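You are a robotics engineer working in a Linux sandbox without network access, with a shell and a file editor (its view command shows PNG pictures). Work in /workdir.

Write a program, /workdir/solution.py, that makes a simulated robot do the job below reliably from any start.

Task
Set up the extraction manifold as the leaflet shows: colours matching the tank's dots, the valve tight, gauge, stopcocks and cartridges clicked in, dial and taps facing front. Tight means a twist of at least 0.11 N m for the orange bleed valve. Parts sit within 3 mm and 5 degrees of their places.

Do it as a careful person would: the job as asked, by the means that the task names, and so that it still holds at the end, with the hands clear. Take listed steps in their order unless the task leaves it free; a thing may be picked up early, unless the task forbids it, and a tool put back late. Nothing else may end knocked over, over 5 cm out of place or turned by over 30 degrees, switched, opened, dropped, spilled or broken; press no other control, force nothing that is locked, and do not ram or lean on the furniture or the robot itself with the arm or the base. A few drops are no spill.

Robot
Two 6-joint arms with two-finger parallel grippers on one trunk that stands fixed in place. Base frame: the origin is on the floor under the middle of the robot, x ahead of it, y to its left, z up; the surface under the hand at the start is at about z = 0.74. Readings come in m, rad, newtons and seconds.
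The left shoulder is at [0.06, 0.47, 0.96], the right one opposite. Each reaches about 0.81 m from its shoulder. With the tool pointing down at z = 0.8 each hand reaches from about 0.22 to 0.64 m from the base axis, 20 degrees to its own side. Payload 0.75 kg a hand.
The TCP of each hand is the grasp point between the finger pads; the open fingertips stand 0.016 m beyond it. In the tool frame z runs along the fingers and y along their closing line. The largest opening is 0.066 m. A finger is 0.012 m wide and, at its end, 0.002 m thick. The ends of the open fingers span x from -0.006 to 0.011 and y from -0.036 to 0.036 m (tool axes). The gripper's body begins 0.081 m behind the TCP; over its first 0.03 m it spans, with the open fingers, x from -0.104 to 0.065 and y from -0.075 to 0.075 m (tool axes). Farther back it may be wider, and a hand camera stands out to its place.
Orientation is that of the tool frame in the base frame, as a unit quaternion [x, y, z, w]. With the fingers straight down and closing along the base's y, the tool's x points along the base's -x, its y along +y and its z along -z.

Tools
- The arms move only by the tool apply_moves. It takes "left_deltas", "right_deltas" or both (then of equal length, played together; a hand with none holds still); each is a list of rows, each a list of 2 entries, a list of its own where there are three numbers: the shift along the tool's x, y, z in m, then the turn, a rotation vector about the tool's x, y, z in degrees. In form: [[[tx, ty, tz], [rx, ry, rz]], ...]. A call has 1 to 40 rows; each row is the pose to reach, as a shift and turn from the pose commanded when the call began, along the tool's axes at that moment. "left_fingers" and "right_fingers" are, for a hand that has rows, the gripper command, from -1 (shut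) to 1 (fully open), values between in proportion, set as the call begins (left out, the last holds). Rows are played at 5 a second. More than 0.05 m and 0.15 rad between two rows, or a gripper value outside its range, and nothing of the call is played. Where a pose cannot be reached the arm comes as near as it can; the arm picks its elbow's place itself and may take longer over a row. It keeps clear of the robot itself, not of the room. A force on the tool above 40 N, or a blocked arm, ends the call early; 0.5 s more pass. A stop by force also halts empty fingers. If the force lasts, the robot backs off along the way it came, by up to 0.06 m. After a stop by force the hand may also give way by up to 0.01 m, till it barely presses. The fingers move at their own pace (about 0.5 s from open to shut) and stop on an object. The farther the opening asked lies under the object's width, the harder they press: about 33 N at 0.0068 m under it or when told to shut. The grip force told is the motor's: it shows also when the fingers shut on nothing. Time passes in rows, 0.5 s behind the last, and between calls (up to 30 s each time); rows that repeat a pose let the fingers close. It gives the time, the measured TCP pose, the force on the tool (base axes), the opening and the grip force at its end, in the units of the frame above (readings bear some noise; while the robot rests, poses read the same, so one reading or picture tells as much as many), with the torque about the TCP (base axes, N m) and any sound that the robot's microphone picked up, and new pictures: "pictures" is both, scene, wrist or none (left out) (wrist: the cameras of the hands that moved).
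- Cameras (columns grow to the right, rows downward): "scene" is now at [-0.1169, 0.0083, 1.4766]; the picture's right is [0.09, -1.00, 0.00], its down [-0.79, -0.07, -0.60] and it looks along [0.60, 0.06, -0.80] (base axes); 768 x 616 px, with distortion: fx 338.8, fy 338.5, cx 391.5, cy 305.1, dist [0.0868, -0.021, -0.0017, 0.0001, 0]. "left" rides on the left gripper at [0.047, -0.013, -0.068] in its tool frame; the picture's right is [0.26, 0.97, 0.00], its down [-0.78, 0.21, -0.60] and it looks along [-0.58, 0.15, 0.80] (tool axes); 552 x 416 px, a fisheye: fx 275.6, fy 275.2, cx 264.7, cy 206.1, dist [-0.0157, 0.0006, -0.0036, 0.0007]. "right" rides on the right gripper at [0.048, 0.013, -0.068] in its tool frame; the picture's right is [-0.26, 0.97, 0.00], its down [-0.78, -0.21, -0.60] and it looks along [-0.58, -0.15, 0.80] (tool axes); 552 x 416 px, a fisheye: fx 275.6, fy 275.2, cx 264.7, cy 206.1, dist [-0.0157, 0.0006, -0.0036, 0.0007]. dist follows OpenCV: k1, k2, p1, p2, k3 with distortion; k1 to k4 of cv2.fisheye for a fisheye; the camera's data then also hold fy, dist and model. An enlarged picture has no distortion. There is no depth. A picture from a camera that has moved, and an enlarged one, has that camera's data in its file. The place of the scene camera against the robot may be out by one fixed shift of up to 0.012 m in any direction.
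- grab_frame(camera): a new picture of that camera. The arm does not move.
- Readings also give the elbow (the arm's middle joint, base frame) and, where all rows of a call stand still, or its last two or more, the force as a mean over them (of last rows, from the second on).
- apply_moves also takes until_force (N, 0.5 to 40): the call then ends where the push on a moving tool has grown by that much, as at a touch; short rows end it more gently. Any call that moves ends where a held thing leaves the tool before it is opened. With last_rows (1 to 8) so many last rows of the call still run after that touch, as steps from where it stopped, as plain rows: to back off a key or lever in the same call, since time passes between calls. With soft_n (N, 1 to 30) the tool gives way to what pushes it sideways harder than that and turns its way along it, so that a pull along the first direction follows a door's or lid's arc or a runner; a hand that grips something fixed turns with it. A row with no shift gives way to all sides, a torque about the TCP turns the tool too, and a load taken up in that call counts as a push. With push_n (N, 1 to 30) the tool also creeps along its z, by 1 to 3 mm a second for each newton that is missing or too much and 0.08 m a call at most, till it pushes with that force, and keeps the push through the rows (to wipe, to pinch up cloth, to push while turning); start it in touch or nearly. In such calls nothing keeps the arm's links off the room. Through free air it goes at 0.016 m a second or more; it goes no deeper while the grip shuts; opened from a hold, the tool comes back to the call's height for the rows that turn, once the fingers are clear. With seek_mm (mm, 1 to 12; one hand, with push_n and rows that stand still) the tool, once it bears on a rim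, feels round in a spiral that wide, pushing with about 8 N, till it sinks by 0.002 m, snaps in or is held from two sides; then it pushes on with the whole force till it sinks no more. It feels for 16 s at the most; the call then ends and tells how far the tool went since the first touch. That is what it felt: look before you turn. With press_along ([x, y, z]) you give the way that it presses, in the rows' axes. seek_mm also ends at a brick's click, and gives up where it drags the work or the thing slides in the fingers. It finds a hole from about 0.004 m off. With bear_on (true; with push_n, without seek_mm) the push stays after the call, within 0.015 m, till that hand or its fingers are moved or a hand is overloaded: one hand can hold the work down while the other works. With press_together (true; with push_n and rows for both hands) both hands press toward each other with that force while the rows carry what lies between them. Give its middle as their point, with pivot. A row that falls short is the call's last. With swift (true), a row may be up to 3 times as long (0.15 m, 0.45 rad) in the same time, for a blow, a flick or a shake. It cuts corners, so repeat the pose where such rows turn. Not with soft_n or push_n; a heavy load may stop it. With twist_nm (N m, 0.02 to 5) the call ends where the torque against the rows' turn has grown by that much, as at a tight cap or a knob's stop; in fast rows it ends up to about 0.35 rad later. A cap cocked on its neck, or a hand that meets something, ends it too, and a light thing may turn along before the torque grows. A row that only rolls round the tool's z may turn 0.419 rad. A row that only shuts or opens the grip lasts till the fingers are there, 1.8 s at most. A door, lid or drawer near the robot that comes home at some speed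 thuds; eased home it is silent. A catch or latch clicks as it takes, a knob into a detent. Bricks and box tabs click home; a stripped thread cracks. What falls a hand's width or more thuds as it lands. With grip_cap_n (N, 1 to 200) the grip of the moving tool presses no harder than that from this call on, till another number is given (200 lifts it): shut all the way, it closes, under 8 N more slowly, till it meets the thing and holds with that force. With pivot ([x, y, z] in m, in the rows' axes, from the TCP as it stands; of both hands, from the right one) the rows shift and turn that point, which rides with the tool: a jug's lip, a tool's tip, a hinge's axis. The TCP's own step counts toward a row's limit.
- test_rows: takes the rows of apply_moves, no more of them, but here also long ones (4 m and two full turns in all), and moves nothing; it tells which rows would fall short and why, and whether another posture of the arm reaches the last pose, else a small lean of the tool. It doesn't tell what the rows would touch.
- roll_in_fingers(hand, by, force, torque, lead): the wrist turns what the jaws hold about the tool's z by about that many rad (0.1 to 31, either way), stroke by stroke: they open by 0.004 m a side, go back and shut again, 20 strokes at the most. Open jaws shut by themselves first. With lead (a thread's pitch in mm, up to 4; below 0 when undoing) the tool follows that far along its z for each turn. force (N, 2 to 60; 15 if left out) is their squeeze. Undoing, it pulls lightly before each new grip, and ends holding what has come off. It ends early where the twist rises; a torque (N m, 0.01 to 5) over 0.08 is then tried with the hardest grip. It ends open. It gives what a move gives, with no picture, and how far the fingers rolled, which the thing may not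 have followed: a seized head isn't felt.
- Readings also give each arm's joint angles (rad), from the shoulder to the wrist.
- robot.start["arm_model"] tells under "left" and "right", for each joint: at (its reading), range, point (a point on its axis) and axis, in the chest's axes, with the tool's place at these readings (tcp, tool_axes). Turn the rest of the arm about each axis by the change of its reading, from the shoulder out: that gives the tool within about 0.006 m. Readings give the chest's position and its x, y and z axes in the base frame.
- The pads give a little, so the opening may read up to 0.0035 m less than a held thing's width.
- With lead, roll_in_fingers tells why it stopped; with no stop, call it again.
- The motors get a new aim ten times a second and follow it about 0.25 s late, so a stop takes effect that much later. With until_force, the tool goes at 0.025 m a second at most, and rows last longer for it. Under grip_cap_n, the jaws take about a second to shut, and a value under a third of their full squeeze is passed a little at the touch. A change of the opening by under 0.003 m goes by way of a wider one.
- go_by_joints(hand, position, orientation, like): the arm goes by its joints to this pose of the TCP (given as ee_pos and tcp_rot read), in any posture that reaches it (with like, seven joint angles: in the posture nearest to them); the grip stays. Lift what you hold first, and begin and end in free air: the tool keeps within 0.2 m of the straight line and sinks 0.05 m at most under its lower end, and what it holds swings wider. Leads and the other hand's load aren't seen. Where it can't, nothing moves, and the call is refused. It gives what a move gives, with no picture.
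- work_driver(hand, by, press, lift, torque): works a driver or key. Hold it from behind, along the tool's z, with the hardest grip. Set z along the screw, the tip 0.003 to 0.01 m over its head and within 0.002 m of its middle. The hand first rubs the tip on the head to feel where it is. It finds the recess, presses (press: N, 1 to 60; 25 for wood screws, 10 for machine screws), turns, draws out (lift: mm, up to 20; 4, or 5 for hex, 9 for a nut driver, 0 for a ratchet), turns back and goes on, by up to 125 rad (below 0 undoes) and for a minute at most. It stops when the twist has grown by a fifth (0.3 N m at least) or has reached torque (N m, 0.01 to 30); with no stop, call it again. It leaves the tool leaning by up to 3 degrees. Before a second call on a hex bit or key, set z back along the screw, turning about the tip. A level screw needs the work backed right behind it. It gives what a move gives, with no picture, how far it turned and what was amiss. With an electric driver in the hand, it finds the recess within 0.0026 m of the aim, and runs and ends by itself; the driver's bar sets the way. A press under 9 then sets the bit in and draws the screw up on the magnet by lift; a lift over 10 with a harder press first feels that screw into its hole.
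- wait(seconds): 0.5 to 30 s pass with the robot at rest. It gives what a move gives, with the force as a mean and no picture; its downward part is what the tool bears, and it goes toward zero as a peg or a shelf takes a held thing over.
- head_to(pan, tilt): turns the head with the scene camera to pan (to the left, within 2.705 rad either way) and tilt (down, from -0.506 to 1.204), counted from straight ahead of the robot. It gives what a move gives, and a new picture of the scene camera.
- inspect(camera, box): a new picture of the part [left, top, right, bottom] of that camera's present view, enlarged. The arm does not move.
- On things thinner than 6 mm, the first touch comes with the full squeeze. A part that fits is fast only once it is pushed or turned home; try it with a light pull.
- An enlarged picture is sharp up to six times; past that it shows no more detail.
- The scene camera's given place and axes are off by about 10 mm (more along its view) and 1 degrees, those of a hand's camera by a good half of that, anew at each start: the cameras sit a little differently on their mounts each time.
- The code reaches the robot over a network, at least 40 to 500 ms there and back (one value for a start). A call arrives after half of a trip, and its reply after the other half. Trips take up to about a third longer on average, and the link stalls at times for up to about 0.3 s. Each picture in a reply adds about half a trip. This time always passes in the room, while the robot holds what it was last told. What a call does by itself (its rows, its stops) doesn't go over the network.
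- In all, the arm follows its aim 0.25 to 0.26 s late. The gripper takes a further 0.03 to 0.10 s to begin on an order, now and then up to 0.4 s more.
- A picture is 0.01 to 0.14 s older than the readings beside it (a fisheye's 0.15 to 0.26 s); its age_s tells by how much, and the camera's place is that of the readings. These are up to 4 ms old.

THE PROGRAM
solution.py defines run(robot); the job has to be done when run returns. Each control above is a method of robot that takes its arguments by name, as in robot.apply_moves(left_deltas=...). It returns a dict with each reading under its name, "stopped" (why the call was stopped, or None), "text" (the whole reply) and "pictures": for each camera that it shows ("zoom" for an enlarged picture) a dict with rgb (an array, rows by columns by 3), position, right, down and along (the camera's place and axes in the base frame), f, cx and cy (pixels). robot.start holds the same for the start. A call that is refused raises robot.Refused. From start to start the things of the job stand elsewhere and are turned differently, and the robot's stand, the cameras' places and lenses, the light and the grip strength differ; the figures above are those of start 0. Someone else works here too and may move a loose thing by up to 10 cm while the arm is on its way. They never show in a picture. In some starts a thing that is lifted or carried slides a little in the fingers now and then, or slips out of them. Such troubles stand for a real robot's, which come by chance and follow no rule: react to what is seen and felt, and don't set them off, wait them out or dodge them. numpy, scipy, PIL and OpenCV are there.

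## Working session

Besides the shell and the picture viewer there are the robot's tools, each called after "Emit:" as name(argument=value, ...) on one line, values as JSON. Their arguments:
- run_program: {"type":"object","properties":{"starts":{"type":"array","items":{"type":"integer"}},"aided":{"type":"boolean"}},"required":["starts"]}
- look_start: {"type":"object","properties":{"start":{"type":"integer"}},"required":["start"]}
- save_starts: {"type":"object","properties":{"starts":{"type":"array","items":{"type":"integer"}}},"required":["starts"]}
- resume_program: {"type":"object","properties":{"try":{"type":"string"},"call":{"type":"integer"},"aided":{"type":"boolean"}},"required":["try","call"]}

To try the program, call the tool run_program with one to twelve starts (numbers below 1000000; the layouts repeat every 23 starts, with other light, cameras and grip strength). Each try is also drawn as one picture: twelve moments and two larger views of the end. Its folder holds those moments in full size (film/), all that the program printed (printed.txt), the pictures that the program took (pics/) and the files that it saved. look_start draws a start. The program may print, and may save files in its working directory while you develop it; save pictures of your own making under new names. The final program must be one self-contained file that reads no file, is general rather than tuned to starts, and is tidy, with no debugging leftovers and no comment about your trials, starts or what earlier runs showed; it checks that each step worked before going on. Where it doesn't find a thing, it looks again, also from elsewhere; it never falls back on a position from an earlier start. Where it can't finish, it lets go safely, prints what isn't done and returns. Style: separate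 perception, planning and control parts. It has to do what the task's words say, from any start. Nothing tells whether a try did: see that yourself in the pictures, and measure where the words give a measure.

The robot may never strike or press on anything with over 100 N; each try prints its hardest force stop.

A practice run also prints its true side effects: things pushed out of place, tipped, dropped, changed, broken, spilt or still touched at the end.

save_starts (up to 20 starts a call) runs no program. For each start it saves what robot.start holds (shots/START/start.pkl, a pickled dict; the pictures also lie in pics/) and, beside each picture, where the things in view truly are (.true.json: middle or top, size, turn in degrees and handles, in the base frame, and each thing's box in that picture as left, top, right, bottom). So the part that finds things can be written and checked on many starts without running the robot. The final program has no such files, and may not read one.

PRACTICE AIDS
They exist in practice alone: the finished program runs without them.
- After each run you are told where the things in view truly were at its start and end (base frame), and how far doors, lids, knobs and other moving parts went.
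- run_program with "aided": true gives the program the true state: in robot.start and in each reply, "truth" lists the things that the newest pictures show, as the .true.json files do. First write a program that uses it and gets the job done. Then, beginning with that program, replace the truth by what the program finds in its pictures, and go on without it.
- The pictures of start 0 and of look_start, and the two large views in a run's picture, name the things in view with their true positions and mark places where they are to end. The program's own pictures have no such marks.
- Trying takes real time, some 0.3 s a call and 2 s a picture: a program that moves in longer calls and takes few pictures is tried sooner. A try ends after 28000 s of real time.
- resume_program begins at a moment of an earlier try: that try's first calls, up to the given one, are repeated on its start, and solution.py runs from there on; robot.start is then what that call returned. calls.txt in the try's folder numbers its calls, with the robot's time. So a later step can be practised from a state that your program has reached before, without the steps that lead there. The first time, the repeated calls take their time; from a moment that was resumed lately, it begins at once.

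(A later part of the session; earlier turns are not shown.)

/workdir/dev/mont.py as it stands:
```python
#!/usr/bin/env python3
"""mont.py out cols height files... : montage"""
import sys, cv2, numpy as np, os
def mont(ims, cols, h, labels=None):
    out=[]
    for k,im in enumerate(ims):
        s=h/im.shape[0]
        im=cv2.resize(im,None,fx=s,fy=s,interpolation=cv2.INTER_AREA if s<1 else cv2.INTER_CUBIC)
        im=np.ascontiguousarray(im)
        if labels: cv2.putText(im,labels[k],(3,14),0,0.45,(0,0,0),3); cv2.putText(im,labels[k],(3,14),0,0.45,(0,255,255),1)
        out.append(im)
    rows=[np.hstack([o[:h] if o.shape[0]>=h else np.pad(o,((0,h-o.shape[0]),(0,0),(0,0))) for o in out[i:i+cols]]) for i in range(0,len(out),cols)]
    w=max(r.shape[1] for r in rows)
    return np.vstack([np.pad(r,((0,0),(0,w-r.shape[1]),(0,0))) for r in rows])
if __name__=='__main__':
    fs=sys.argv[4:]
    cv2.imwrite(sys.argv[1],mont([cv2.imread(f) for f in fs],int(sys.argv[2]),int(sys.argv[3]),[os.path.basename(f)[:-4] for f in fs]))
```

```bash
cd /workdir; dev/lg 042_start4 | sed -n '12,200p' | cut -c1-190 | awk '/PLAN call .* blue stopcock/{exit} {print}' | head -110
```

```text
 v9 fingers left 0.93/15 1.00/15 s0.6 [0.2 -0.2 0.9 0. -0.1 0. ]
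 v10 fingers right 1.00/27 1.00/12 s1.3 [3.9 2.3 -1.1 0.1 -0. 0.1]
 v11 fingers right 1.00/14 1.00/13 s0.5 [0.1 -0.2 0.8 -0. -0.1 0. ]
 v12 ok 1/1 l tank 89/203 f81 s6.1 [-13.3 2.6 0.1 0. -0. 1.4] 
 v13 ok 1/1 l tank 87/276 f72 s2.7 [-2.7 1.3 0. -0. 0. 0.3] 
 v14 ok 1/1 l rack 99/145 valve 0/0 f0 s3.3 [-7.4 -1.3 3.4 -0.1 0.1 0.2] err [16.7 18.3 -1. ] tilt 7/8 yaw -169/13.0
 v15 FAIL 1/1 r tank 34/189 f73 s3.8 [0. 0. 0. 0. 0. 0.] 
 v16 ok 1/1 r tank 91/175 f83 s9.2 [-7.9 -7.4 0.1 -0. -0. -0.5] 
 v17 ok 1/1 r tray 70/108 valve 81/21 f88 s6.1 [-3. 0.3 0.6 0. 0. -0.2] 
PLAN call 75 lid left final h 36 lean 55 pick 55@61 put 55@-74 gap 7.0 0.0s
 v18 ok 1/1 l lid 87/170 f92 s2.3 [1.4 1. -0. 0. -0. 0.4] err [14.8 18. 1. ] tilt 0/1 yaw 135/136.3
 v19 ok 1/1 l lid 71/97 f71 s1.3 [-0.7 -0.4 -0.8 -0.2 -0.1 -0.1] err [14.7 18. -0.3] tilt 1/1 yaw 135/136.4
 v20 ok 2/5 l+s lid 85/112,90/166 tank 0/0,38/147 f93 s2.3 [0.4 -2. -0.2 -3. -0.7 2.6] err [23.1 16.5 -0.4] tilt 3/3 yaw 2/3.9 alt 0.87 0.88 0.88 0.88 0.88
 v22 FAIL 1/5 l+s lid 81/113,91/166 tank 0/0,24/157 f88 s0.9 [0. 0. 0. 0. 0. 0.] err [22.6 17. 0.1] tilt 0/1 yaw 0/1.2 alt 0.87 0.87 0.87 0.87 0.87
MISHAP call 100 lid it is not seen in the fingers, or its seat is not | look_in_hand < look < bring < place < step
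 call 103  ['stopped in row 5 (left hand): the force on the tool passed its limit at 40 N (the readings are from after the stop); ']
MISHAP in recover 103 stopped in row 5 (left hand): the force on the tool passed its limit at 40 N (the readings are from after the stop);  | heed < play < follow < go < park < get_clear < r
 v24 ok 1/1 s tank 89/366 s0.9 [-0. -0.1 0.1 -0. -0. 0. ] 
 v25 ok 1/1 s tray 85/226 s2.3 [0. 0.1 -0.2 -0.1 0.1 -0.1] 
 v26 ok 1/1 s mat 88/122 s3.6 [0.3 0.2 -0.3 0.2 0.2 0. ] 
 v27 ok 1/1 s valve 97/33 s0.4 [-0. -0.2 -0. -0. -0.1 0. ] err [33.7 14.4 -1.2] tilt 0/1
 v28 FAIL 1/1 s gauge 7/54 s1.1 [0. 0. 0. 0. 0. 0.] err [92.1 667.5 -28.5] tilt 0/87 yaw -173/-99.2
 v29 ok 1/1 s rack 98/131 s0.7 [-0.2 -0.1 0. -0. 0. 0. ] err [12.7 12.8 -1.6] tilt 7/8 yaw -169/12.4
 v30 ok 1/1 s tube 100/40 s1.0 [0.2 -0.2 0.1 0. -0. 0. ] err [36.6 17.5 -0.3] tilt 0/1
 v31 ok 1/1 s tube 100/40 s1.1 [0.2 -0.3 0.1 -0. -0. 0. ] err [33.8 17.3 -0.3] tilt 0/0
 v32 ok 1/1 s tube 100/38 s1.0 [0.4 -0.1 0.1 -0. -0.1 0. ] err [38.2 16.8 -0.4] tilt 0/1
 v33 ok 1/1 s tube 100/40 s1.0 [0.2 -0.2 0.1 0. -0. 0. ] err [35.3 17.6 -0.3] tilt 0/0
 v34 ok 1/1 s stopcock 81/42 s0.5 [-0.1 -0. -0.1 0. -0.1 -0.1] err [35.6 12.5 -1.6] tilt 0/1 yaw -31/-29.3
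 v35 ok 1/1 s stopcock 81/37 s0.4 [-0.2 -0. -0. -0.2 0.1 -0.4] err [38.8 12.5 -1.6] tilt 0/1 yaw 78/80.7
 v36 ok 1/1 s stopcock 91/33 s0.7 [0. -0. -0. -0.3 -0.5 0. ] err [33.4 13. -1.6] tilt 0/2 yaw 5/6.3
 v37 ok 1/1 s stopcock 88/33 s0.6 [-0. 0. -0.1 -0. -0.2 0.1] err [36.5 12.4 -1.7] tilt 0/1 yaw 5/6.0
 v38 ok 1/1 s cartridge 96/52 s0.8 [0.1 -0.2 0. 0. 0. 0. ] err [38.3 15.6 -1.2] tilt 0/0
 v39 ok 1/1 s cartridge 100/53 s0.9 [0.1 -0.2 0. -0. 0. 0. ] err [37.8 15.3 -1.5] tilt 0/0
 v40 ok 1/1 s cartridge 98/53 s1.0 [0.2 -0.3 0. -0. 0. 0. ] err [36. 16.1 -1.4] tilt 0/0
 v41 ok 1/1 s cartridge 76/59 s0.7 [0.2 -0.1 0.1 0. -0.1 0. ] err [34.6 16.8 -0.1] tilt 88/86
 v42 pin lid True 0.91 0.57 0.91 [0.383 -0.084 0.761] err [28.3 11.6 -0.6] tilt 0/1 yaw -15/-14.0
 v43 pin gauge True 0.25 0.18 0.24 0.91 0.91 [0.523 -0.356 0.78 ] err [38.7 16.5 -0.3] tilt 0/1 yaw -173/-172.0
SURVEY call 138 tank [0.562 0.028 0.741] lost [] lying ['blue cartridge']
PLAN call 138 lid left final h 36 lean 45 pick 46@-44 put 46@-28 gap 7.0 0.0s
 v44 ok 1/1 l lid 86/147 tray 100/9 f50 s3.7 [-1.4 -1. 0.6 -0.1 0.1 -0.1] err [27.7 12. -0.1] tilt 0/1 yaw -15/-13.9
 v45 ok 1/1 l lid 81/139 f79 s2.8 [-0. -2.6 0.7 -0.4 -0.2 0.4] err [28. 12.6 -0.8] tilt 0/0 yaw -15/-13.2
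 v46 ok 1/5 l+s lid 81/142,77/147 tank 69/54,23/139 f81 s2.6 [0. -0. 0. -0. -0.2 0.1] err [24.1 18.1 -0.1] tilt 0/0 yaw 0/2.1 alt 0.79 0.79 0.79 0.79 0.75
 v48 ok 1/1 l+s lid 79/142,74/138 tank 90/29,47/115 f74 s1.9 [-0.1 -0. -0. -0. 0.1 -0. ] err [24.7 18. -0.4] tilt 1/0 yaw 0/1.8
 hover call 170 [-0. 0. 7.7 0.1 0.2 -0. ] inhand [-1.8 1.4 -3.1 0.2 -0.4 0.5] w 21.4 calls 21
 lower 3.8 calls 2 off [0.6 0. ]
 v50 ok 1/1 l+s lid 78/140,79/161 tank 85/55,52/98 f86 s2.0 [0.6 -0.6 -0. -1.1 -1.8 0.8] err [23.9 17.8 0.1] tilt 2/3 yaw 1/2.9
PLAN call 177 lid left final h 36 lean 45 pick 48@-27 put 46@-28 gap 7.0 0.0s
 v52 ok 1/1 l lid 83/141 tank 78/50 f81 s0.8 [0.2 0. -0. -0. 0. 0.1] err [24.1 17.8 0.1] tilt 2/3 yaw 1/3.0
 v53 ok 1/1 l lid 80/137 f76 s0.3 [-0.1 -0.3 0.1 -0. 0.1 0. ] err [24. 18.5 -0.3] tilt 1/1 yaw 1/3.2
 v54 ok 1/5 l+s lid 79/137,81/122 tank 90/39,29/147 f82 s1.8 [-0.1 -0. -0. -0. -0.2 -0. ] err [24.8 17.9 -0.3] tilt 0/0 yaw 0/1.6 alt 0.80 0.81 0.80 0.80 0.74
 v56 ok 1/1 l+s lid 76/138,82/113 tank 100/30,100/56 f82 s1.8 [0. -0. 0. -0. -0. 0.] err [23.9 18.4 0. ] tilt 1/1 yaw 0/2.2
 hover call 213 [-0.2 -0.2 9.2 -0. 0.2 0.1] inhand [-0.8 0.5 0.1 0.1 0. -0.1] w 21.3 calls 25
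 lower -0.1 calls 6 off [0.3 0.3]
 v58 ok 1/1 l+s lid 79/137,81/135 tank 100/41,100/68 f82 s0.9 [-0.1 -0.2 -0.2 -0. 0.1 0.2] err [24.2 18.2 0.2] tilt 0/0 yaw 0/2.1
SEATED call 224 t 280 real 417 lid misfit 0.3 -0.4 0.2 0.2 [0.535, 0.01, 0.868] -90.0 0
PLAN call 224 red stopcock right final h 26 lean 60 pick 61@1 put 60@32 gap 7.0 0.4s
 v60 ok 1/1 r stopcock 74/89 tray 56/27 f0 s5.1 [-2.2 -0.4 0.1 -0.1 0.2 -0.7] err [35. 14. -1.5] tilt 0/1 yaw -31/-29.7
 v61 ok 1/1 r stopcock 74/70 f92 s1.4 [-1. -0.7 -0.1 -0.6 -0.1 -0.3] err [33.5 14.5 -1.5] tilt 1/1 yaw -31/-30.2
 v62 ok 1/5 r+s stopcock 58/71,0/0 lid 58/88,0/0 f100 s2.1 [0. 0.1 -0. 0. -0.2 0.3] err [21.6 17.4 1.2] tilt 1/1 yaw 1/2.2 alt 0.60 0.59 0.56 0.52 0.59
 v64 ok 1/5 r+s stopcock 62/79,0/0 lid 51/96,0/0 f100 s1.3 [-0. 0.1 0. 0.2 -0.1 0.2] err [21.3 18. 0.7] tilt 1/1 yaw 0/2.2 alt 0.65 0.64 0.59 0.59 0.64
 hover call 249 [0.4 0.3 10.3 0.2 -0.1 0.2] inhand [0.5 -0.3 0.7 -0.5 -0.7 0.5] w 10.8 calls 13
 call 250  ['went: [0.0002, 0.0004, -0.0006]', 'heard: snap', 'sank; ']
 click calls 1 off [1.6 1.3 -0.3]
 v66 ok 1/1 r+s stopcock 85/82,0/0 lid 52/87,100/8 f100 s2.9 [-0.6 -0.7 -0.2 -1. 2.2 -0.3] err [22. 18. 0.2] tilt 0/0 yaw 0/1.9
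SEATED call 257 t 328 real 482 red stopcock misfit 0.9 -0.4 0.8 0.5 [0.532, 0.093, 0.879] -90.0 0
PLAN call 257 yellow stopcock right final h 25 lean 50 pick 49@-249 put 50@31 gap 7.0 0.1s
 v68 ok 1/1 r stopcock 76/103 tray 0/0 f0 s2.9 [-0.6 0.4 0. -0.4 -0.2 -1. ] err [37.9 13.2 -1.6] tilt 0/1 yaw 78/79.9
 v69 ok 1/3 r stopcock 64/84 f90 s2.0 [1.8 0.6 -1.1 0.4 -1. -1.9] err [37.2 14. -2.6] tilt 1/1 yaw 78/78.4 alt 0.64 0.66 0.67
 v70 ok 1/5 r+s stopcock 55/75,0/0 lid 79/119,100/6 f87 s1.6 [-0.2 0. -0.1 0.2 -0. 0.1] err [23.8 18. 0.3] tilt 1/1 yaw 1/1.4 alt 0.55 0.53 0.50 0.51 0.53
 v72 ok 1/5 r+s stopcock 54/78,0/0 lid 79/119,0/0 f90 s1.1 [-0. 0. 0. 0.1 -0.2 0.1] err [24.2 17.6 0.2] tilt 1/1 yaw 1/1.7 alt 0.54 0.53 0.52 0.52 0.53
 hover call 282 [0.1 -0.2 10.6 -0. -0.3 0.2] inhand [2.1 0.6 -1.3 0.8 -1.1 -1.8] w 10.5 calls 13
 call 283  ['went: [0.0008, 0.0002, -0.0007]', 'heard: snap', 'sank; ']
 click calls 1 off [1.8 0.6 -1.4]
 v74 ok 1/2 r+s stopcock 48/96,0/0 lid 75/97,0/0 f86 s1.2 [-0.9 -0.3 -0. 0.2 -0.6 1.4] err [23.6 18.2 -0.8] tilt 0/2 yaw 1/3.1 alt 0.48 0.42
SEATED call 290 t 378 real 555 yellow stopcock misfit 1.7 -1.3 2.0 1.6 [0.532, 0.052, 0.879] -89.0 0
PLAN call 290 green stopcock right final h 28 lean 30 pick 30@66 put 30@62 gap 7.0 0.1s
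 v76 ok 1/1 r stopcock 71/114 tray 85/13 f0 s3.6 [-1.4 1.2 1.7 0.8 1. 0.2] err [31.3 14.8 0.1] tilt 0/0 yaw 5/6.7
 v77 ok 1/3 r stopcock 67/94 f93 s3.8 [3.3 1.6 -1.8 2.8 -0.8 -4.5] err [31.9 16. -1.6] tilt 1/3 yaw 4/2.3 alt 0.67 0.67 0.68
 v78 ok 2/5 r+s stopcock 43/94,67/21 lid 89/141,77/44 f97 s1.8 [-1. -1.3 1.7 -0.3 0.4 2.5] err [24. 17.2 0.5] tilt 3/1 yaw 3/4.0 alt 0.40 0.49 0.48 0.47 0.48
 v80 FAIL 1/5 r+s stopcock 30/94,64/22 lid 84/139,65/40 f97 s1.3 [0. 0. 0. 0. 0. 0.] err [24.4 17.9 0.9] tilt 2/0 yaw 0/1.5 alt 0.38 0.44 0.44 0.44 0.44
MISHAP call 314 green stopcock it is not seen in the fingers, or its seat is not | look_in_hand < look < bring < place < step
 v82 ok 1/1 s tank 96/135 lid 88/216 s1.0 [-0.1 0.1 -0. 0. -0. 0. ] 
 v83 ok 1/1 s tray 85/226 s1.8 [0.1 -0.3 -0.1 -0.1 0. 0.1] 
 v84 ok 1/1 s mat 94/125 s2.6 [0.8 0.3 -0.3 0.2 0.1 -0. ] 
 v85 ok 1/1 s valve 100/33 s1.1 [-0.1 -0.3 0. -0. -0. 0. ] err [33.9 15.1 -1.2] tilt 0/1
 v86 ok 1/1 s gauge 91/44 s1.2 [-0.3 0.5 0. 0.2 0.2 -0.2] err [36.1 16.7 -0.3] tilt 0/1 yaw -173/-172.3
 v87 ok 1/1 s rack 99/131 s0.1 [-0. -0. 0.1 -0. 0. -0. ] err [11.3 13.8 -0.9] tilt 7/8 yaw -169/12.6
 v88 ok 1/1 s tube 100/40 s0.6 [-0.1 -0.2 0.1 -0. -0. 0. ] err [36.8 18.6 -0.4] tilt 0/1
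 v89 ok 1/1 s tube 100/40 s1.2 [-0.3 -0.3 -0. -0. 0. 0. ] err [33.6 18.2 -0.6] tilt 0/0
 v90 ok 1/1 s tube 100/38 s0.6 [0. -0.1 0.1 0. -0. 0. ] err [37.8 18.8 -0.2] tilt 0/1
 v91 ok 1/1 s tube 100/40 s0.9 [-0.2 -0.2 0. 0. 0. 0. ] err [34.6 18.4 -0.5] tilt 0/0
 v92 ok 1/1 s stopcock 88/33 s0.9 [-0.1 -0.3 0. -0.1 -0.2 0.1] err [36.1 13.8 -1.8] tilt 0/1 yaw 5/6.2
 v93 ok 1/1 s cartridge 96/52 s0.6 [-0. -0.2 0. -0. 0. 0. ] err [37.7 17.4 -1.2] tilt 0/0
 v94 ok 1/1 s cartridge 100/53 s0.8 [-0.1 -0.2 0.1 0. 0. 0. ] err [37. 17. -1.5] tilt 0/0
 v95 ok 1/1 s cartridge 98/53 s0.9 [-0.1 -0.3 -0. -0. 0. 0. ] err [34.8 16.8 -1.5] tilt 0/0
 v96 ok 1/1 s cartridge 77/65 s1.1 [0.2 0.4 0.2 -0.3 0.2 -0. ] err [33.6 17.4 -0.5] tilt 88/86
SURVEY call 333 tank [0.559 0.028 0.741] lost [] lying ['blue cartridge']
PLAN call 333 green stopcock right final h 29 lean 28 pick 9@0 put 28@64 held 0.0s
 v97 ok 1/5 r+s stopcock 42/88,53/19 lid 89/136,74/43 f98 s1.3 [-0. -0.3 0.1 -0.1 -0.3 0. ] err [24.5 18. 0.8] tilt 1/1 yaw 0/1.8 alt 0.47 0.48 0.48 0.48 0.47
 v99 FAIL 1/5 r+s stopcock 34/90,55/20 lid 87/146,70/40 f94 s1.3 [0. 0. 0. 0. 0. 0.] err [25. 17.8 0.8] tilt 1/1 yaw 0/1.7 alt 0.40 0.45 0.44 0.44 0.43
MISHAP call 346 green stopcock it is not seen in the fingers, or its seat is not | look_in_hand < look < bring < place < step
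 v101 FAIL 1/1 s stopcock 9/34 s1.0 [0. 0. 0. 0. 0. 0.] err [149.6 36.8 135. ] tilt 90/0
 v102 ok 1/1 s tank 96/135 lid 87/216 s0.5 [-0. 0. 0. 0. -0. 0.] 
 v103 ok 1/1 s tray 87/226 s1.3 [0.2 -0. -0.1 -0.1 0. -0. ] 
 v104 ok 1/1 s mat 99/125 s2.0 [0.8 0.3 -0.3 0.1 0. -0. ] 
 v105 ok 1/1 s valve 100/33 s0.2 [-0. -0. 0. 0. -0. 0.] err [34.3 15. -1.2] tilt 0/1
 v106 ok 1/1 s gauge 87/46 s0.5 [-0.1 0.2 0. 0.2 0.1 -0.1] err [36.3 16.5 -0.3] tilt 0/1 yaw -173/-172.5
 v107 ok 1/1 s rack 99/131 s0.1 [-0. -0. 0. -0. 0. -0.] err [11.6 13.8 -0.4] tilt 7/8 yaw -169/12.6
 v108 ok 1/1 s tube 100/40 s0.1 [-0. 0. 0.1 -0. -0. 0. ] err [37. 18.5 -0.3] tilt 0/1
 v109 ok 1/1 s tube 100/40 s0.2 [-0.1 -0. 0. -0. 0. -0. ] err [33.8 18.1 -0.5] tilt 0/0
```

```bash
cd /workdir; cd runs/042_start4; python ../../dev/mont.py /tmp/m.jpg 4 420 v077* v078* v080* v081* v070* v074* v022* v023*; head -22 ../033_start4/log.txt | tail -13 | cut -c1-150
```

```text
  v8 ok 1/1 l tank 90/199 f84 s4.6 [-10.6   3.    0.    0.   -0.    1.3] 
  v9 ok 1/1 l tank 92/253 f71 s2.3 [-2.4  1.   0.  -0.   0.   0.3] 
  v10 ok 1/1 l rack 99/145 valve 0/0 f0 s2.6 [-4.8 -0.4  2.5 -0.1  0.   0.1] err [14.1  5.4 -1.8] tilt 7/8 yaw -169/12.0
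  v11 ok 1/1 r tank 88/190 f68 s4.6 [-2.6 -2.1  0.   0.  -0.  -0. ] 
  v12 ok 1/1 r tank 93/241 f76 s3.9 [-0.9 -1.2  0.  -0.  -0.  -0.2] 
  v13 ok 1/1 r tray 73/110 valve 76/21 f87 s7.4 [-2.2  1.6  0.9  0.   0.  -0.3] 
PLAN call 57 valve right to [0.38 0.  ] tilt 0 h 24 lean 10 pick 11@30 put 10@60 gap 7.0  0.1s
  v14 ok 1/1 r valve 86/116 tray 0/0 f0 s3.5 [-0.4  0.8  0.3  0.   0.2 -0. ] err [25.6  3.5 -1.8] tilt 0/1
  v15 ok 1/1 r valve 86/104 f94 s2.0 [-0.5  1.  -0.4  2.2  1.4  0. ] err [24.   3.1 -2.5] tilt 2/2
  v16 ok 1/3 r valve 69/104 f98 s0.5 [-0.2 -0.1  0.1 -0.1  0.2 -0. ] err [19.7  5.3 -1.3] tilt 0/0 alt 0.69 0.68 0.69
  hover call 72 [ 0.1  0.3  3.3 -0.  -0.1  0.2] inhand [-2.1 -0.  -0.2  2.   1.8  0. ] w 24.5 calls 8
  lower -2.0 calls 4 off [0.6 1.8]
  v17 ok 1/1 r+s valve 75/111,100/4 f100 s2.4 [ 0.2 -1.1  1.3 -0.6  0.4  0. ] err [19.3  4.3 -0.5] tilt 0/0
```

View /tmp/m.jpg

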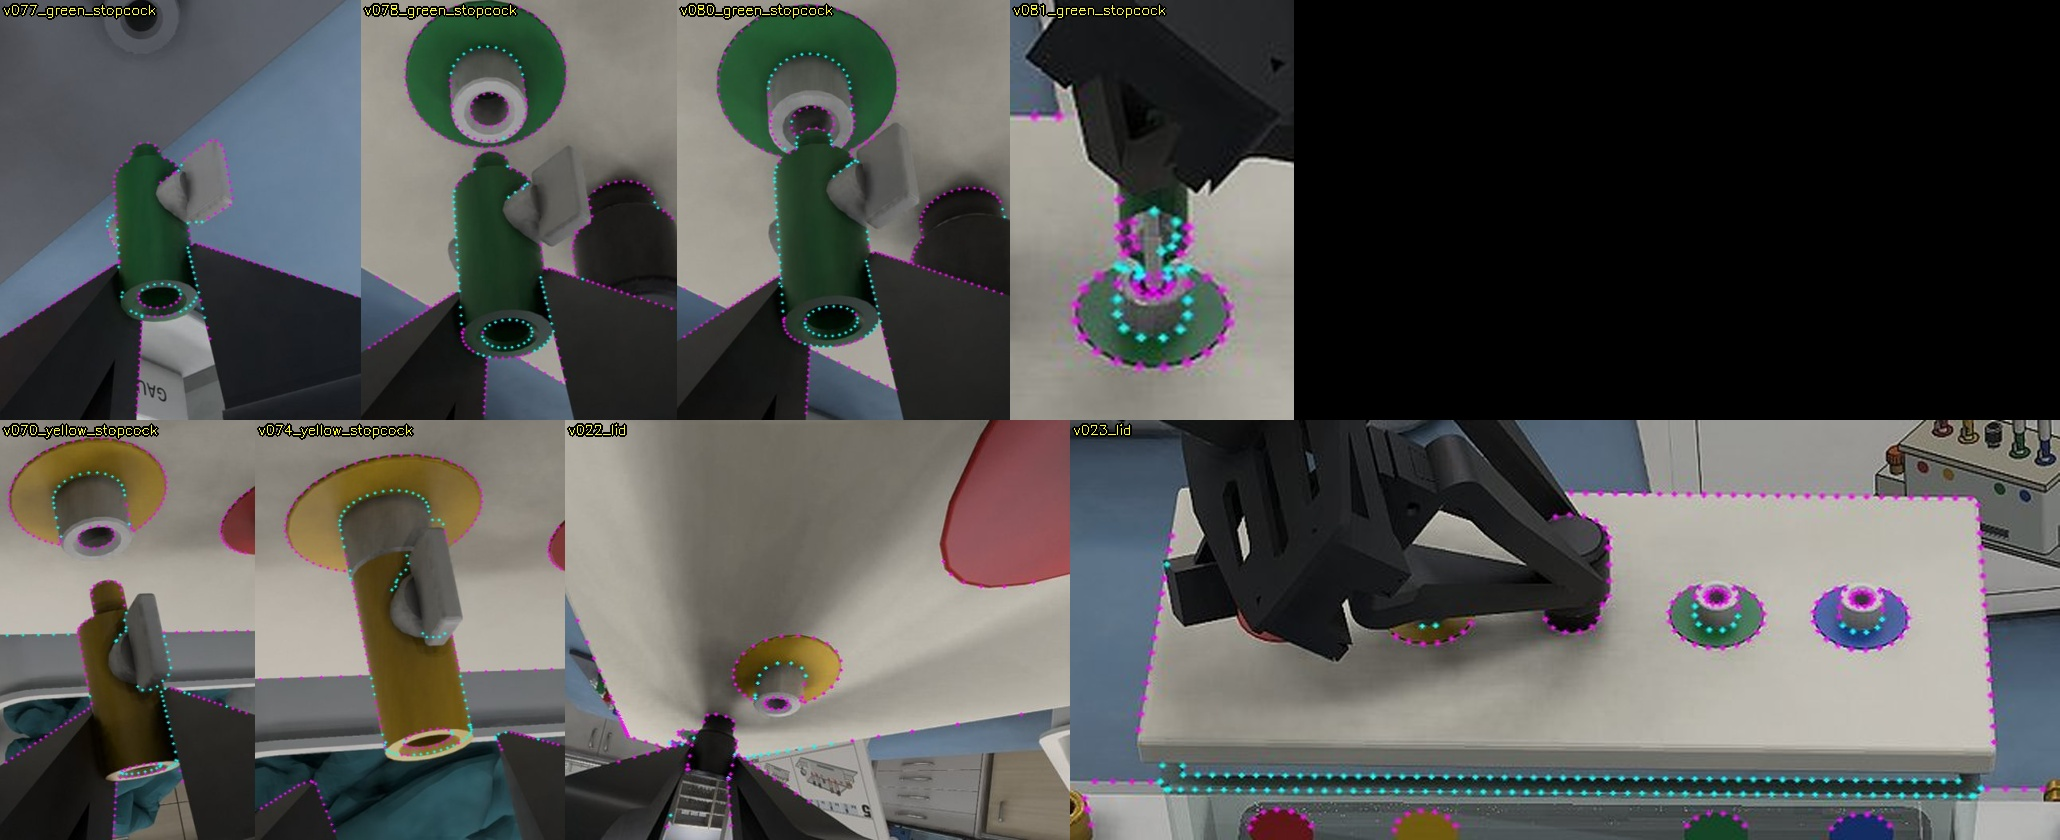

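```bash
cd /workdir; dev/lg 042_start4 | grep -v " ok 1/1 s " | awk '/v101/{p=1} p' | cut -c1-175 | sed 's/ alt .*//' | head -75
```

```text
 v101 FAIL 1/1 s stopcock 9/34 s1.0 [0. 0. 0. 0. 0. 0.] err [149.6 36.8 135. ] tilt 90/0
 v117 pin green stopcock True 0.80 0.44 0.84 0.64 0.84 [0.43 -0.034 0.749] err [23.2 15.2 4. ] tilt 90/91
SURVEY call 376 tank [0.559 0.028 0.742] lost [] lying ['green stopcock', 'blue cartridge']
PLAN call 376 green stopcock right to [0.4 -0. ] tilt 90 h 27 lean 105 pick 16@37 put 15@-210 gap 7.0 9.0s
 v118 pin green stopcock True 0.74 0.31 0.57 0.72 [0.432 -0.032 0.745] err [25.4 16.7 0.2] tilt 90/90
PLAN call 379 green stopcock right to [0.4 -0. ] tilt 90 h 27 lean 105 pick 15@37 put 15@-210 gap 7.0 9.4s
 v119 ok 1/2 r stopcock 69/144 f50 s0.9 [-0. 0.1 -0.3 -0.1 -0.1 0.3] err [25.1 16.5 0.1] tilt 90/90
 v120 ok 1/3 r stopcock 64/124 f94 s3.8 [0.6 -3.7 -3.3 -5.4 0.1 5.3] err [26.3 16. -0. ] tilt 95/95
 v121 ok 1/1 r stopcock 68/91 f94 s0.6 [0. -0.2 -0.1 -0.3 -0. -0.3] err [23.8 15.3 -0.4] tilt 89/90
MISHAP call 396 green stopcock there is no room for the hand as it holds the part | bring < place < step
SURVEY call 415 tank [0.559 0.028 0.742] lost [] lying ['green stopcock', 'blue cartridge']
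PLAN green stopcock none
MISHAP call 415 green stopcock no way to grasp and place it was found | step
SURVEY call 430 tank [0.559 0.028 0.742] lost [] lying ['green stopcock', 'blue cartridge']
PLAN green stopcock none
MISHAP call 430 green stopcock no way to grasp and place it was found | step
SURVEY call 445 tank [0.559 0.028 0.742] lost [] lying ['green stopcock', 'blue cartridge']
 call 448  ['heard: thud']
PLAN call 453 blue stopcock right final h 25 lean 20 pick 20@51 put 20@47 gap 7.0 0.1s
 v167 ok 1/1 r stopcock 79/107 tray 0/0 f50 s2.1 [-0.5 0.3 0.2 0.6 0.6 0.2] err [36.2 14.3 -1.7] tilt 0/1 yaw 5/6.5
 v168 ok 1/1 r stopcock 76/102 f98 s0.9 [0.3 -0.3 0.3 0.2 -1.5 0. ] err [35.4 14.5 -1.5] tilt 1/2 yaw 5/6.8
 v169 ok 1/5 r+s stopcock 59/80,70/23 lid 85/152,87/47 f90 s1.8 [-0.1 -0.1 0.1 0.3 -0.3 -0.1] err [25.3 17.5 1.6] tilt 1/1 yaw 0/1.6
 v171 ok 1/5 r+s stopcock 60/98,70/23 lid 82/114,76/37 f97 s1.3 [-0. 0. 0. 0.1 -0.1 -0.1] err [25.7 17.6 2.2] tilt 2/0 yaw 0/1.4
 hover call 477 [-0. 0.2 9.7 -0.1 0.1 -0.3] inhand [0.2 -0.6 -0.4 0.5 -2. -0.3] w 10.9 calls 13
 call 478  ['went: [-0.0001, -0.0001, -0.0007]', 'heard: snap', 'sank; ']
 click calls 1 off [0.6 0.2 -0.1]
 v173 ok 1/1 r+s stopcock 66/100,89/35 lid 82/85,71/34 f79 s1.3 [-0.4 -0.2 0.2 0.4 -1.3 -0.1] err [25.8 18.3 1.4] tilt 0/2 yaw 0/1.2
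SEATED call 485 t 612 real 1013 blue stopcock misfit 0.3 0.0 1.6 -0.5 [0.532, -0.071, 0.879] -90.0 0
 v175 pin green stopcock True 0.62 0.25 0.78 0.25 0.78 [0.41 -0.018 0.749] err [27.1 14.9 4.5] tilt 90/92
PLAN call 489 green stopcock right to [0.56 -0.01] tilt 0 SOCKET h 29 lean 90 pick 26@-34 put 90@2 gap 2.5 drop 3 6.8s
 v176 pin green stopcock True 0.88 0.89 0.46 0.89 [0.408 -0.018 0.748] err [24.8 14.9 2.8] tilt 90/87
PLAN call 492 green stopcock right to [0.56 -0.01] tilt 0 SOCKET h 28 lean 75 pick 31@-32 put 75@-13 gap 2.5 drop 3 7.3s
 v177 ok 1/1 r stopcock 93/122 f0 s2.1 [-0.7 0. 0.4 2.5 0.6 4. ] err [24.9 14.2 1.9] tilt 90/89
PLAN call 495 green stopcock right to [0.56 -0.01] tilt 0 SOCKET h 29 lean 90 pick 19@-33 put 90@2 gap 4.0 drop 3 8.7s
 v178 ok 1/2 r stopcock 65/142 f0 s2.0 [-0.2 -0.1 -0.2 0.2 0.1 3.2] err [24.7 14.2 1.5] tilt 90/89
 v179 ok 1/1 r stopcock 72/105 f98 s1.1 [-0.2 -0.1 -0.3 0.8 0.2 3.6] err [24.6 13.8 0.3] tilt 90/90
 v180 FAIL 1/5 r+s stopcock 38/89,0/0 lid 31/55,0/0 f98 s1.8 [0. 0. 0. 0. 0. 0.] err [23.5 16.3 1.4] tilt 0/0 yaw 77/77.0
MISHAP call 514 green stopcock it is not seen in the fingers, or its seat is not | look_in_hand < look < bring < place < step
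SURVEY call 532 tank [0.559 0.027 0.742] lost [] lying ['green stopcock', 'blue cartridge']
PLAN call 532 green stopcock right to [0.37 -0.01] tilt 90 h 28 lean 91 pick 9@0 put 24@75 held 9.5s
 v196 ok 1/1 r stopcock 76/79 f98 s1.2 [-0. 0.2 -0.2 0.4 -0. 0.9] err [22.7 14.3 0.4] tilt 91/90
 hover call 542 [-2.4 2.6 0.2 -0.1 0.2 0.2] inhand [-0. 0.2 -0.2 0.4 -0. 0.9] w 10.4 calls 10
 lower 0.1 calls 4 off [0.5 0.4]
 TURNED green stopcock 45.0
 v197 ok 3/3 r+s stopcock 66/128,0/0 f100 s1.4 [-3. -4.3 -2. -0.6 1.2 48.5] err [22.2 15.2 -0.4] tilt 90/90
PLAN call 551 green stopcock left to [0.56 -0.01] tilt 0 SOCKET h 28 lean 75 pick 15@76 put 75@-13 gap 7.0 drop 3 7.1s
 v199 ok 1/1 l stopcock 96/134 f48 s3.6 [-0.3 1.3 -1.1 -0. -0.3 0. ] err [22.5 14. 0.8] tilt 90/90
 v200 ok 1/1 l stopcock 90/107 f100 s2.5 [-0.5 2.6 -0.6 0.8 0.5 -2.2] err [22.4 13.4 0.3] tilt 89/90
 v201 ok 1/5 l+s stopcock 52/100,0/0 lid 78/93,0/0 f98 s1.0 [0. 0.2 -0. 0.2 -0. -0. ] err [23.4 17.1 2.1] tilt 1/0 yaw 91/91.0
 v203 ok 1/5 l+s stopcock 50/111,0/0 lid 63/104,80/5 f100 s0.9 [0. 0.1 0. -0. 0. -0.3] err [23.1 17.2 2.6] tilt 1/0 yaw 92/91.2
 hover call 576 [0.1 -0. 9.9 0.3 0.1 -0.4] inhand [0.1 1.7 -0.7 1.2 0.7 -2.5] w 10.8 calls 13
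 lower 3.7 calls 2 off [0.4 -1.5]
MISHAP call 578 green stopcock it did not go down | place < step
SURVEY call 596 tank [0.558 0.028 0.742] lost [] lying ['green stopcock', 'blue cartridge']
PLAN call 596 green stopcock left to [0.56 -0.01] tilt 0 SOCKET h 29 lean 76 pick 9@0 put 76@-11 held drop 3 3.2s
 v219 ok 1/5 l+s stopcock 43/102,0/0 lid 78/83,0/0 f100 s1.2 [0.1 -0. 0. -0.2 -0.2 -0.1] err [23.3 16.9 2.6] tilt 1/0 yaw 93/91.6
 v221 ok 1/5 l+s stopcock 47/112,0/0 lid 65/106,80/5 f100 s0.8 [0.1 0.2 0. 0.1 -0.1 -0.4] err [22.6 17.4 2.6] tilt 1/0 yaw 93/91.3
 hover call 609 [0. 0.3 9.8 0.4 -0.2 -0.3] inhand [0.2 0.1 0. -0.1 -0.3 -0.5] w 10.8 calls 13
 lower 2.8 calls 2 off [0.4 -0.7]
MISHAP call 611 green stopcock it did not go down | place < step
SURVEY call 629 tank [0.558 0.028 0.742] lost [] lying ['green stopcock', 'blue cartridge']
PLAN call 629 green stopcock left to [0.56 -0.01] tilt 0 SOCKET h 29 lean 76 pick 9@0 put 76@-10 held drop 3 3.7s
 v237 ok 1/5 l+s stopcock 47/98,0/0 lid 80/84,0/0 f100 s1.3 [0.1 -0. 0. -0.1 -0.2 0. ] err [22.7 17.6 2.6] tilt 2/1 yaw 93/91.8
 v239 ok 1/5 l+s stopcock 44/113,0/0 lid 66/106,100/5 f100 s1.2 [0. 0.1 0. -0. -0. -0.2] err [23.4 17. 2.9] tilt 1/0 yaw 93/91.3
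 hover call 646 [0.4 0.2 8.3 0. -0.1 0.1] inhand [0.1 0.1 0. -0.1 -0.2 -0.2] w 10.8 calls 17
 lower -1.4 calls 2 off [-0.5 0.1]
 v241 ok 1/1 l+s stopcock 71/111,80/10 lid 59/110,92/13 f82 s1.8 [-0.1 -0.5 1.2 0. 0. 5.1] err [23.3 17.7 2.1] tilt 0/0 yaw 94/96.6
PLAN call 653 green stopcock right final h 25 lean 50 pick 50@-263 put 50@2 gap 7.0 0.1s
 v243 ok 1/2 r stopcock 57/106 f0 s1.4 [-0.1 -0.4 -0.1 -0.2 -0.1 -0.6] err [23.6 17.6 2. ] tilt 0/1 yaw 94/96.0
 v244 ok 1/3 r stopcock 58/108 f96 s1.4 [0.6 -0.3 -0.5 1. -0.7 -0.8] err [23. 17.8 2.1] tilt 1/1 yaw 93/95.3
 v245 FAIL 1/5 r+s stopcock 24/100,0/0 lid 77/90,0/0 f90 s2.4 [0. 0. 0. 0. 0. 0.] err [24.2 16.5 1.3] tilt 1/0 yaw 0/1.6
MISHAP call 672 green stopcock it is not seen in the fingers, or its seat is not | look_in_hand < look < bring < place < step
 v247 FAIL 1/1 s stopcock 9/34 s0.7 [0. 0. 0. 0. 0. 0.] err [113.6 17.6 125.8] tilt 180/0
 v262 pin green stopcock True 0.47 0.55 0.43 0.62 0.62 [0.473 -0.015 0.749] err [30.9 14.9 -6.4] tilt 180/77
SURVEY call 701 tank [0.559 0.027 0.742] lost [] lying ['green stopcock', 'blue cartridge']
```

```bash
cd /workdir; dev/lg 042_start8 | grep -v "^ v[0-9]* ok\|SURVEY\|fingers [lr]" | cut -c1-175 | sed 's/ alt .*//; s/ | .*//' | awk '/not found/{n++} n<1' | head -70
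```

```text
== /workdir/runs/042_start8
 v0 pin red cartridge False 0.29 0.26 0.40 0.23 [0.645 -0.461 0.749] err [125.1 5. -36.8] tilt 0/88
 v1 pin green cartridge False 0.34 0.36 0.38 0.21 [0.644 -0.52 0.749] err [122.8 -161.7 -36.8] tilt 0/88
 v2 pin gauge False 0.05 0.00 0.04 0.00 [0.498 0.295 0.75 ] err [37.1 733.2 -30.2] tilt 0/90 yaw -1/-3.4
 v3 pin gauge False 0.05 0.11 0.00 0.11 [0.465 0.249 0.77 ] err [4.1 687.2 -9.9] tilt 0/0 yaw -1/-120.0
 v4 pin gauge False 0.08 0.07 0.05 0.00 [0.536 0.214 0.75 ] err [75.2 652.5 -30.2] tilt 0/90 yaw -1/-48.4
PLAN call 72 lid left to [0.35 -0.12] tilt 0 h 36 lean 45 pick 41@24 put 45@-90 gap 7.0 1.2s
MISHAP call 83 lid no free way was found
PLAN call 106 lid left to [0.35 -0.12] tilt 0 h 36 lean 44 pick 8@0 put 44@-89 held 2.2s
 hover call 116 [0.2 -0.5 3.7 -0.1 -0.1 -0. ] inhand [-0.2 -0.2 -0.1 -0.2 0.1 0.3] w 21.4 calls 10
 lower -2.8 calls 8 off [2.1 -0.3]
PLAN call 129 lid right final h 36 lean 40 pick 40@-195 put 40@15 gap 7.0 0.0s
 hover call 167 [-0.4 -0.3 8.5 -0.2 0.1 0. ] inhand [2.2 0.7 -1. 0.2 -0.3 0. ] w 21.2 calls 26
 lower -0.4 calls 8 off [0.9 0.3]
SEATED call 180 t 280 real 373 lid misfit 1.1 -0.3 0.1 0.2 [0.536, -0.04, 0.868] -90.0 0
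PLAN call 180 yellow stopcock right final h 25 lean 40 pick 39@-249 put 40@45 gap 7.0 0.0s
MISHAP call 191 yellow stopcock it is out of reach
PLAN call 213 yellow stopcock right to [0.53 -0.09] tilt 0 SOCKET h 28 lean 20 pick 8@0 put 21@32 held drop 3 0.5s
 hover call 238 [0.1 0.2 10.2 -0.1 -0. -0.2] inhand [-0.7 0.1 0.6 0.6 -0. 0.6] w 10.9 calls 25
 lower 1.1 calls 2 off [0.4 0.6]
PLAN call 245 yellow stopcock right final h 25 lean 40 pick 41@45 put 40@45 gap 7.0 0.0s
 hover call 269 [0.3 0.3 10.4 0.1 0.1 -0.2] inhand [2.9 2.1 2.2 2.7 -4.1 16.7] w 11.1 calls 13
 call 270  ['went: [0.0013, 0.0007, -0.0009]', 'heard: snap', 'sank; ']
 click calls 1 off [2.4 1.5 -1.7]
SEATED call 277 t 426 real 590 yellow stopcock misfit 1.3 -1.8 2.1 2.3 [0.532, 0.002, 0.879] -87.0 0
PLAN call 277 red stopcock right to [0.34 -0.01] tilt 90 h 27 lean 105 pick 14@-27 put 15@45 gap 7.0 16.6s
 v77 pin red stopcock True 0.68 0.49 0.31 0.48 0.68 [0.421 -0.386 0.755] err [-7.4 -5.4 -0.3] tilt 90/91
 hover call 298 [1. 3.8 0.1 0. 0.2 0. ] inhand [0.5 1.1 -1.1 1.3 -1. -0.2] w 11.0 calls 10
 lower 0.7 calls 4 off [0.5 0.7]
PLAN call 307 red stopcock left final h 28 lean 75 pick 16@45 put 75@-105 gap 7.0 0.1s
 hover call 340 [-0.4 -0. 9.5 0.2 -0. -0.1] inhand [-1.4 -1.8 -5.4 -0.5 2.1 -33.3] w 10.4 calls 21
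 call 341  ['went: [-0.0001, -0.0011, -0.0012]', 'heard: snap', 'sank; ']
 click calls 1 off [1.1 -1.9 -0.3]
SEATED call 348 t 555 real 780 red stopcock misfit 0.1 -0.0 0.3 -1.1 [0.532, 0.042, 0.879] -90.0 0
PLAN call 348 green stopcock right final h 25 lean 20 pick 20@44 put 20@45 gap 7.0 0.1s
 hover call 373 [0.3 0.2 12.1 0.2 -0.4 -0. ] inhand [-0.3 -0.4 0.6 1.2 -1.6 -0.3] w 11.2 calls 13
 call 374  ['went: [-0.0001, 0.0004, -0.0012]', 'heard: snap', 'sank; ']
 click calls 1 off [0.6 0.1 -0.5]
SEATED call 381 t 609 real 859 green stopcock misfit 0.3 -0.1 1.4 0.0 [0.532, -0.081, 0.879] -90.0 0
PLAN call 381 blue stopcock right final h 25 lean 20 pick 19@44 put 20@45 gap 7.0 0.0s
 hover call 409 [-0.3 -0.1 9.7 0. 0.1 0.1] inhand [0.2 0.2 -0.1 1.8 -2. -1. ] w 11.2 calls 17
 call 410  ['went: [0.0002, 0.0003, -0.0017]', 'heard: snap', 'sank; ']
 click calls 1 off [0.6 0.6 -0.6]
SEATED call 417 t 662 real 930 blue stopcock misfit 0.2 0.0 1.1 0.0 [0.532, -0.122, 0.879] -90.0 0
PLAN call 417 red cartridge right final h 42 lean 50 pick 50@-255 put 50@44 gap 7.0 0.1s
 hover call 441 [0.2 -0.2 10.2 -0.4 -0.1 0.1] inhand [-0.2 0.3 0.2 0.5 0.3 0. ] w 14.4 calls 13
 call 443 wait ['heard: pop']
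 call 447 wait ['heard: snap']
 click calls 6 off [0.5 -0. -0.4]
SEATED call 452 t 716 real 1008 red cartridge misfit 0.3 -0.5 0.3 0.0 [0.537, 0.042, 0.923] -151.0 0
PLAN call 452 red stopcock right final h 17 lean 60 pick 60@15 put 60@15 gap 7.0 1.2s
PRESS_HOME call 455 red stopcock fast False misfit [0.3 0. 0.3 -0.4]
 call 460  ['heard: snap']
SEATED call 472 t 743 real 1041 red stopcock misfit 0.2 -0.0 0.8 0.0 [0.532, 0.043, 0.879] -90.0 0
PLAN call 472 yellow cartridge right final h 42 lean 40 pick 40@90 put 39@47 gap 7.0 0.2s
 hover call 496 [0.4 -0.2 10.8 -0.6 0. -0.1] inhand [-0.6 2.6 -1.6 1.5 0.8 -0.1] w 14.2 calls 13
 call 502 wait ['heard: snap, pop']
 click calls 6 off [0.3 0.1 0.6]
SEATED call 507 t 795 real 1107 yellow cartridge misfit 0.0 -0.2 0.3 0.0 [0.536, 0.002, 0.923] -132.0 0
PLAN call 507 yellow stopcock left final h 17 lean 60 pick 60@3 put 60@-0 gap 7.0 2.1s
PRESS_HOME call 511 yellow stopcock fast False misfit [0.5 0. 0.3 3.1]
 call 516  ['heard: snap']
 TRUTH call 517 yellow extraction cartridge moved [0.536, 0.002, 0.923] -> [0.537, 0.001, 0.927] tilt 0 0
 call 517 go_by_joints ['heard: pop']
MISHAP call 538 yellow stopcock it did not click
PLAN call 557 yellow stopcock right final h 17 lean 60 pick 60@-0 put 60@-0 gap 7.0 1.1s
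PRESS_HOME call 560 yellow stopcock fast False misfit [0.2 1. 0.4 0.2]
 TRUTH call 581 yellow extraction cartridge moved [0.537, 0.002, 0.93] -> [0.491, -0.003, 0.906] tilt 2 52
 TRUTH call 583 yellow extraction cartridge moved [0.49, -0.003, 0.905] -> [0.487, -0.003, 0.901] tilt 53 58
 TRUTH call 584 yellow extraction cartridge moved [0.487, -0.003, 0.901] -> [0.47, 0.0, 0.87] tilt 58 90
```

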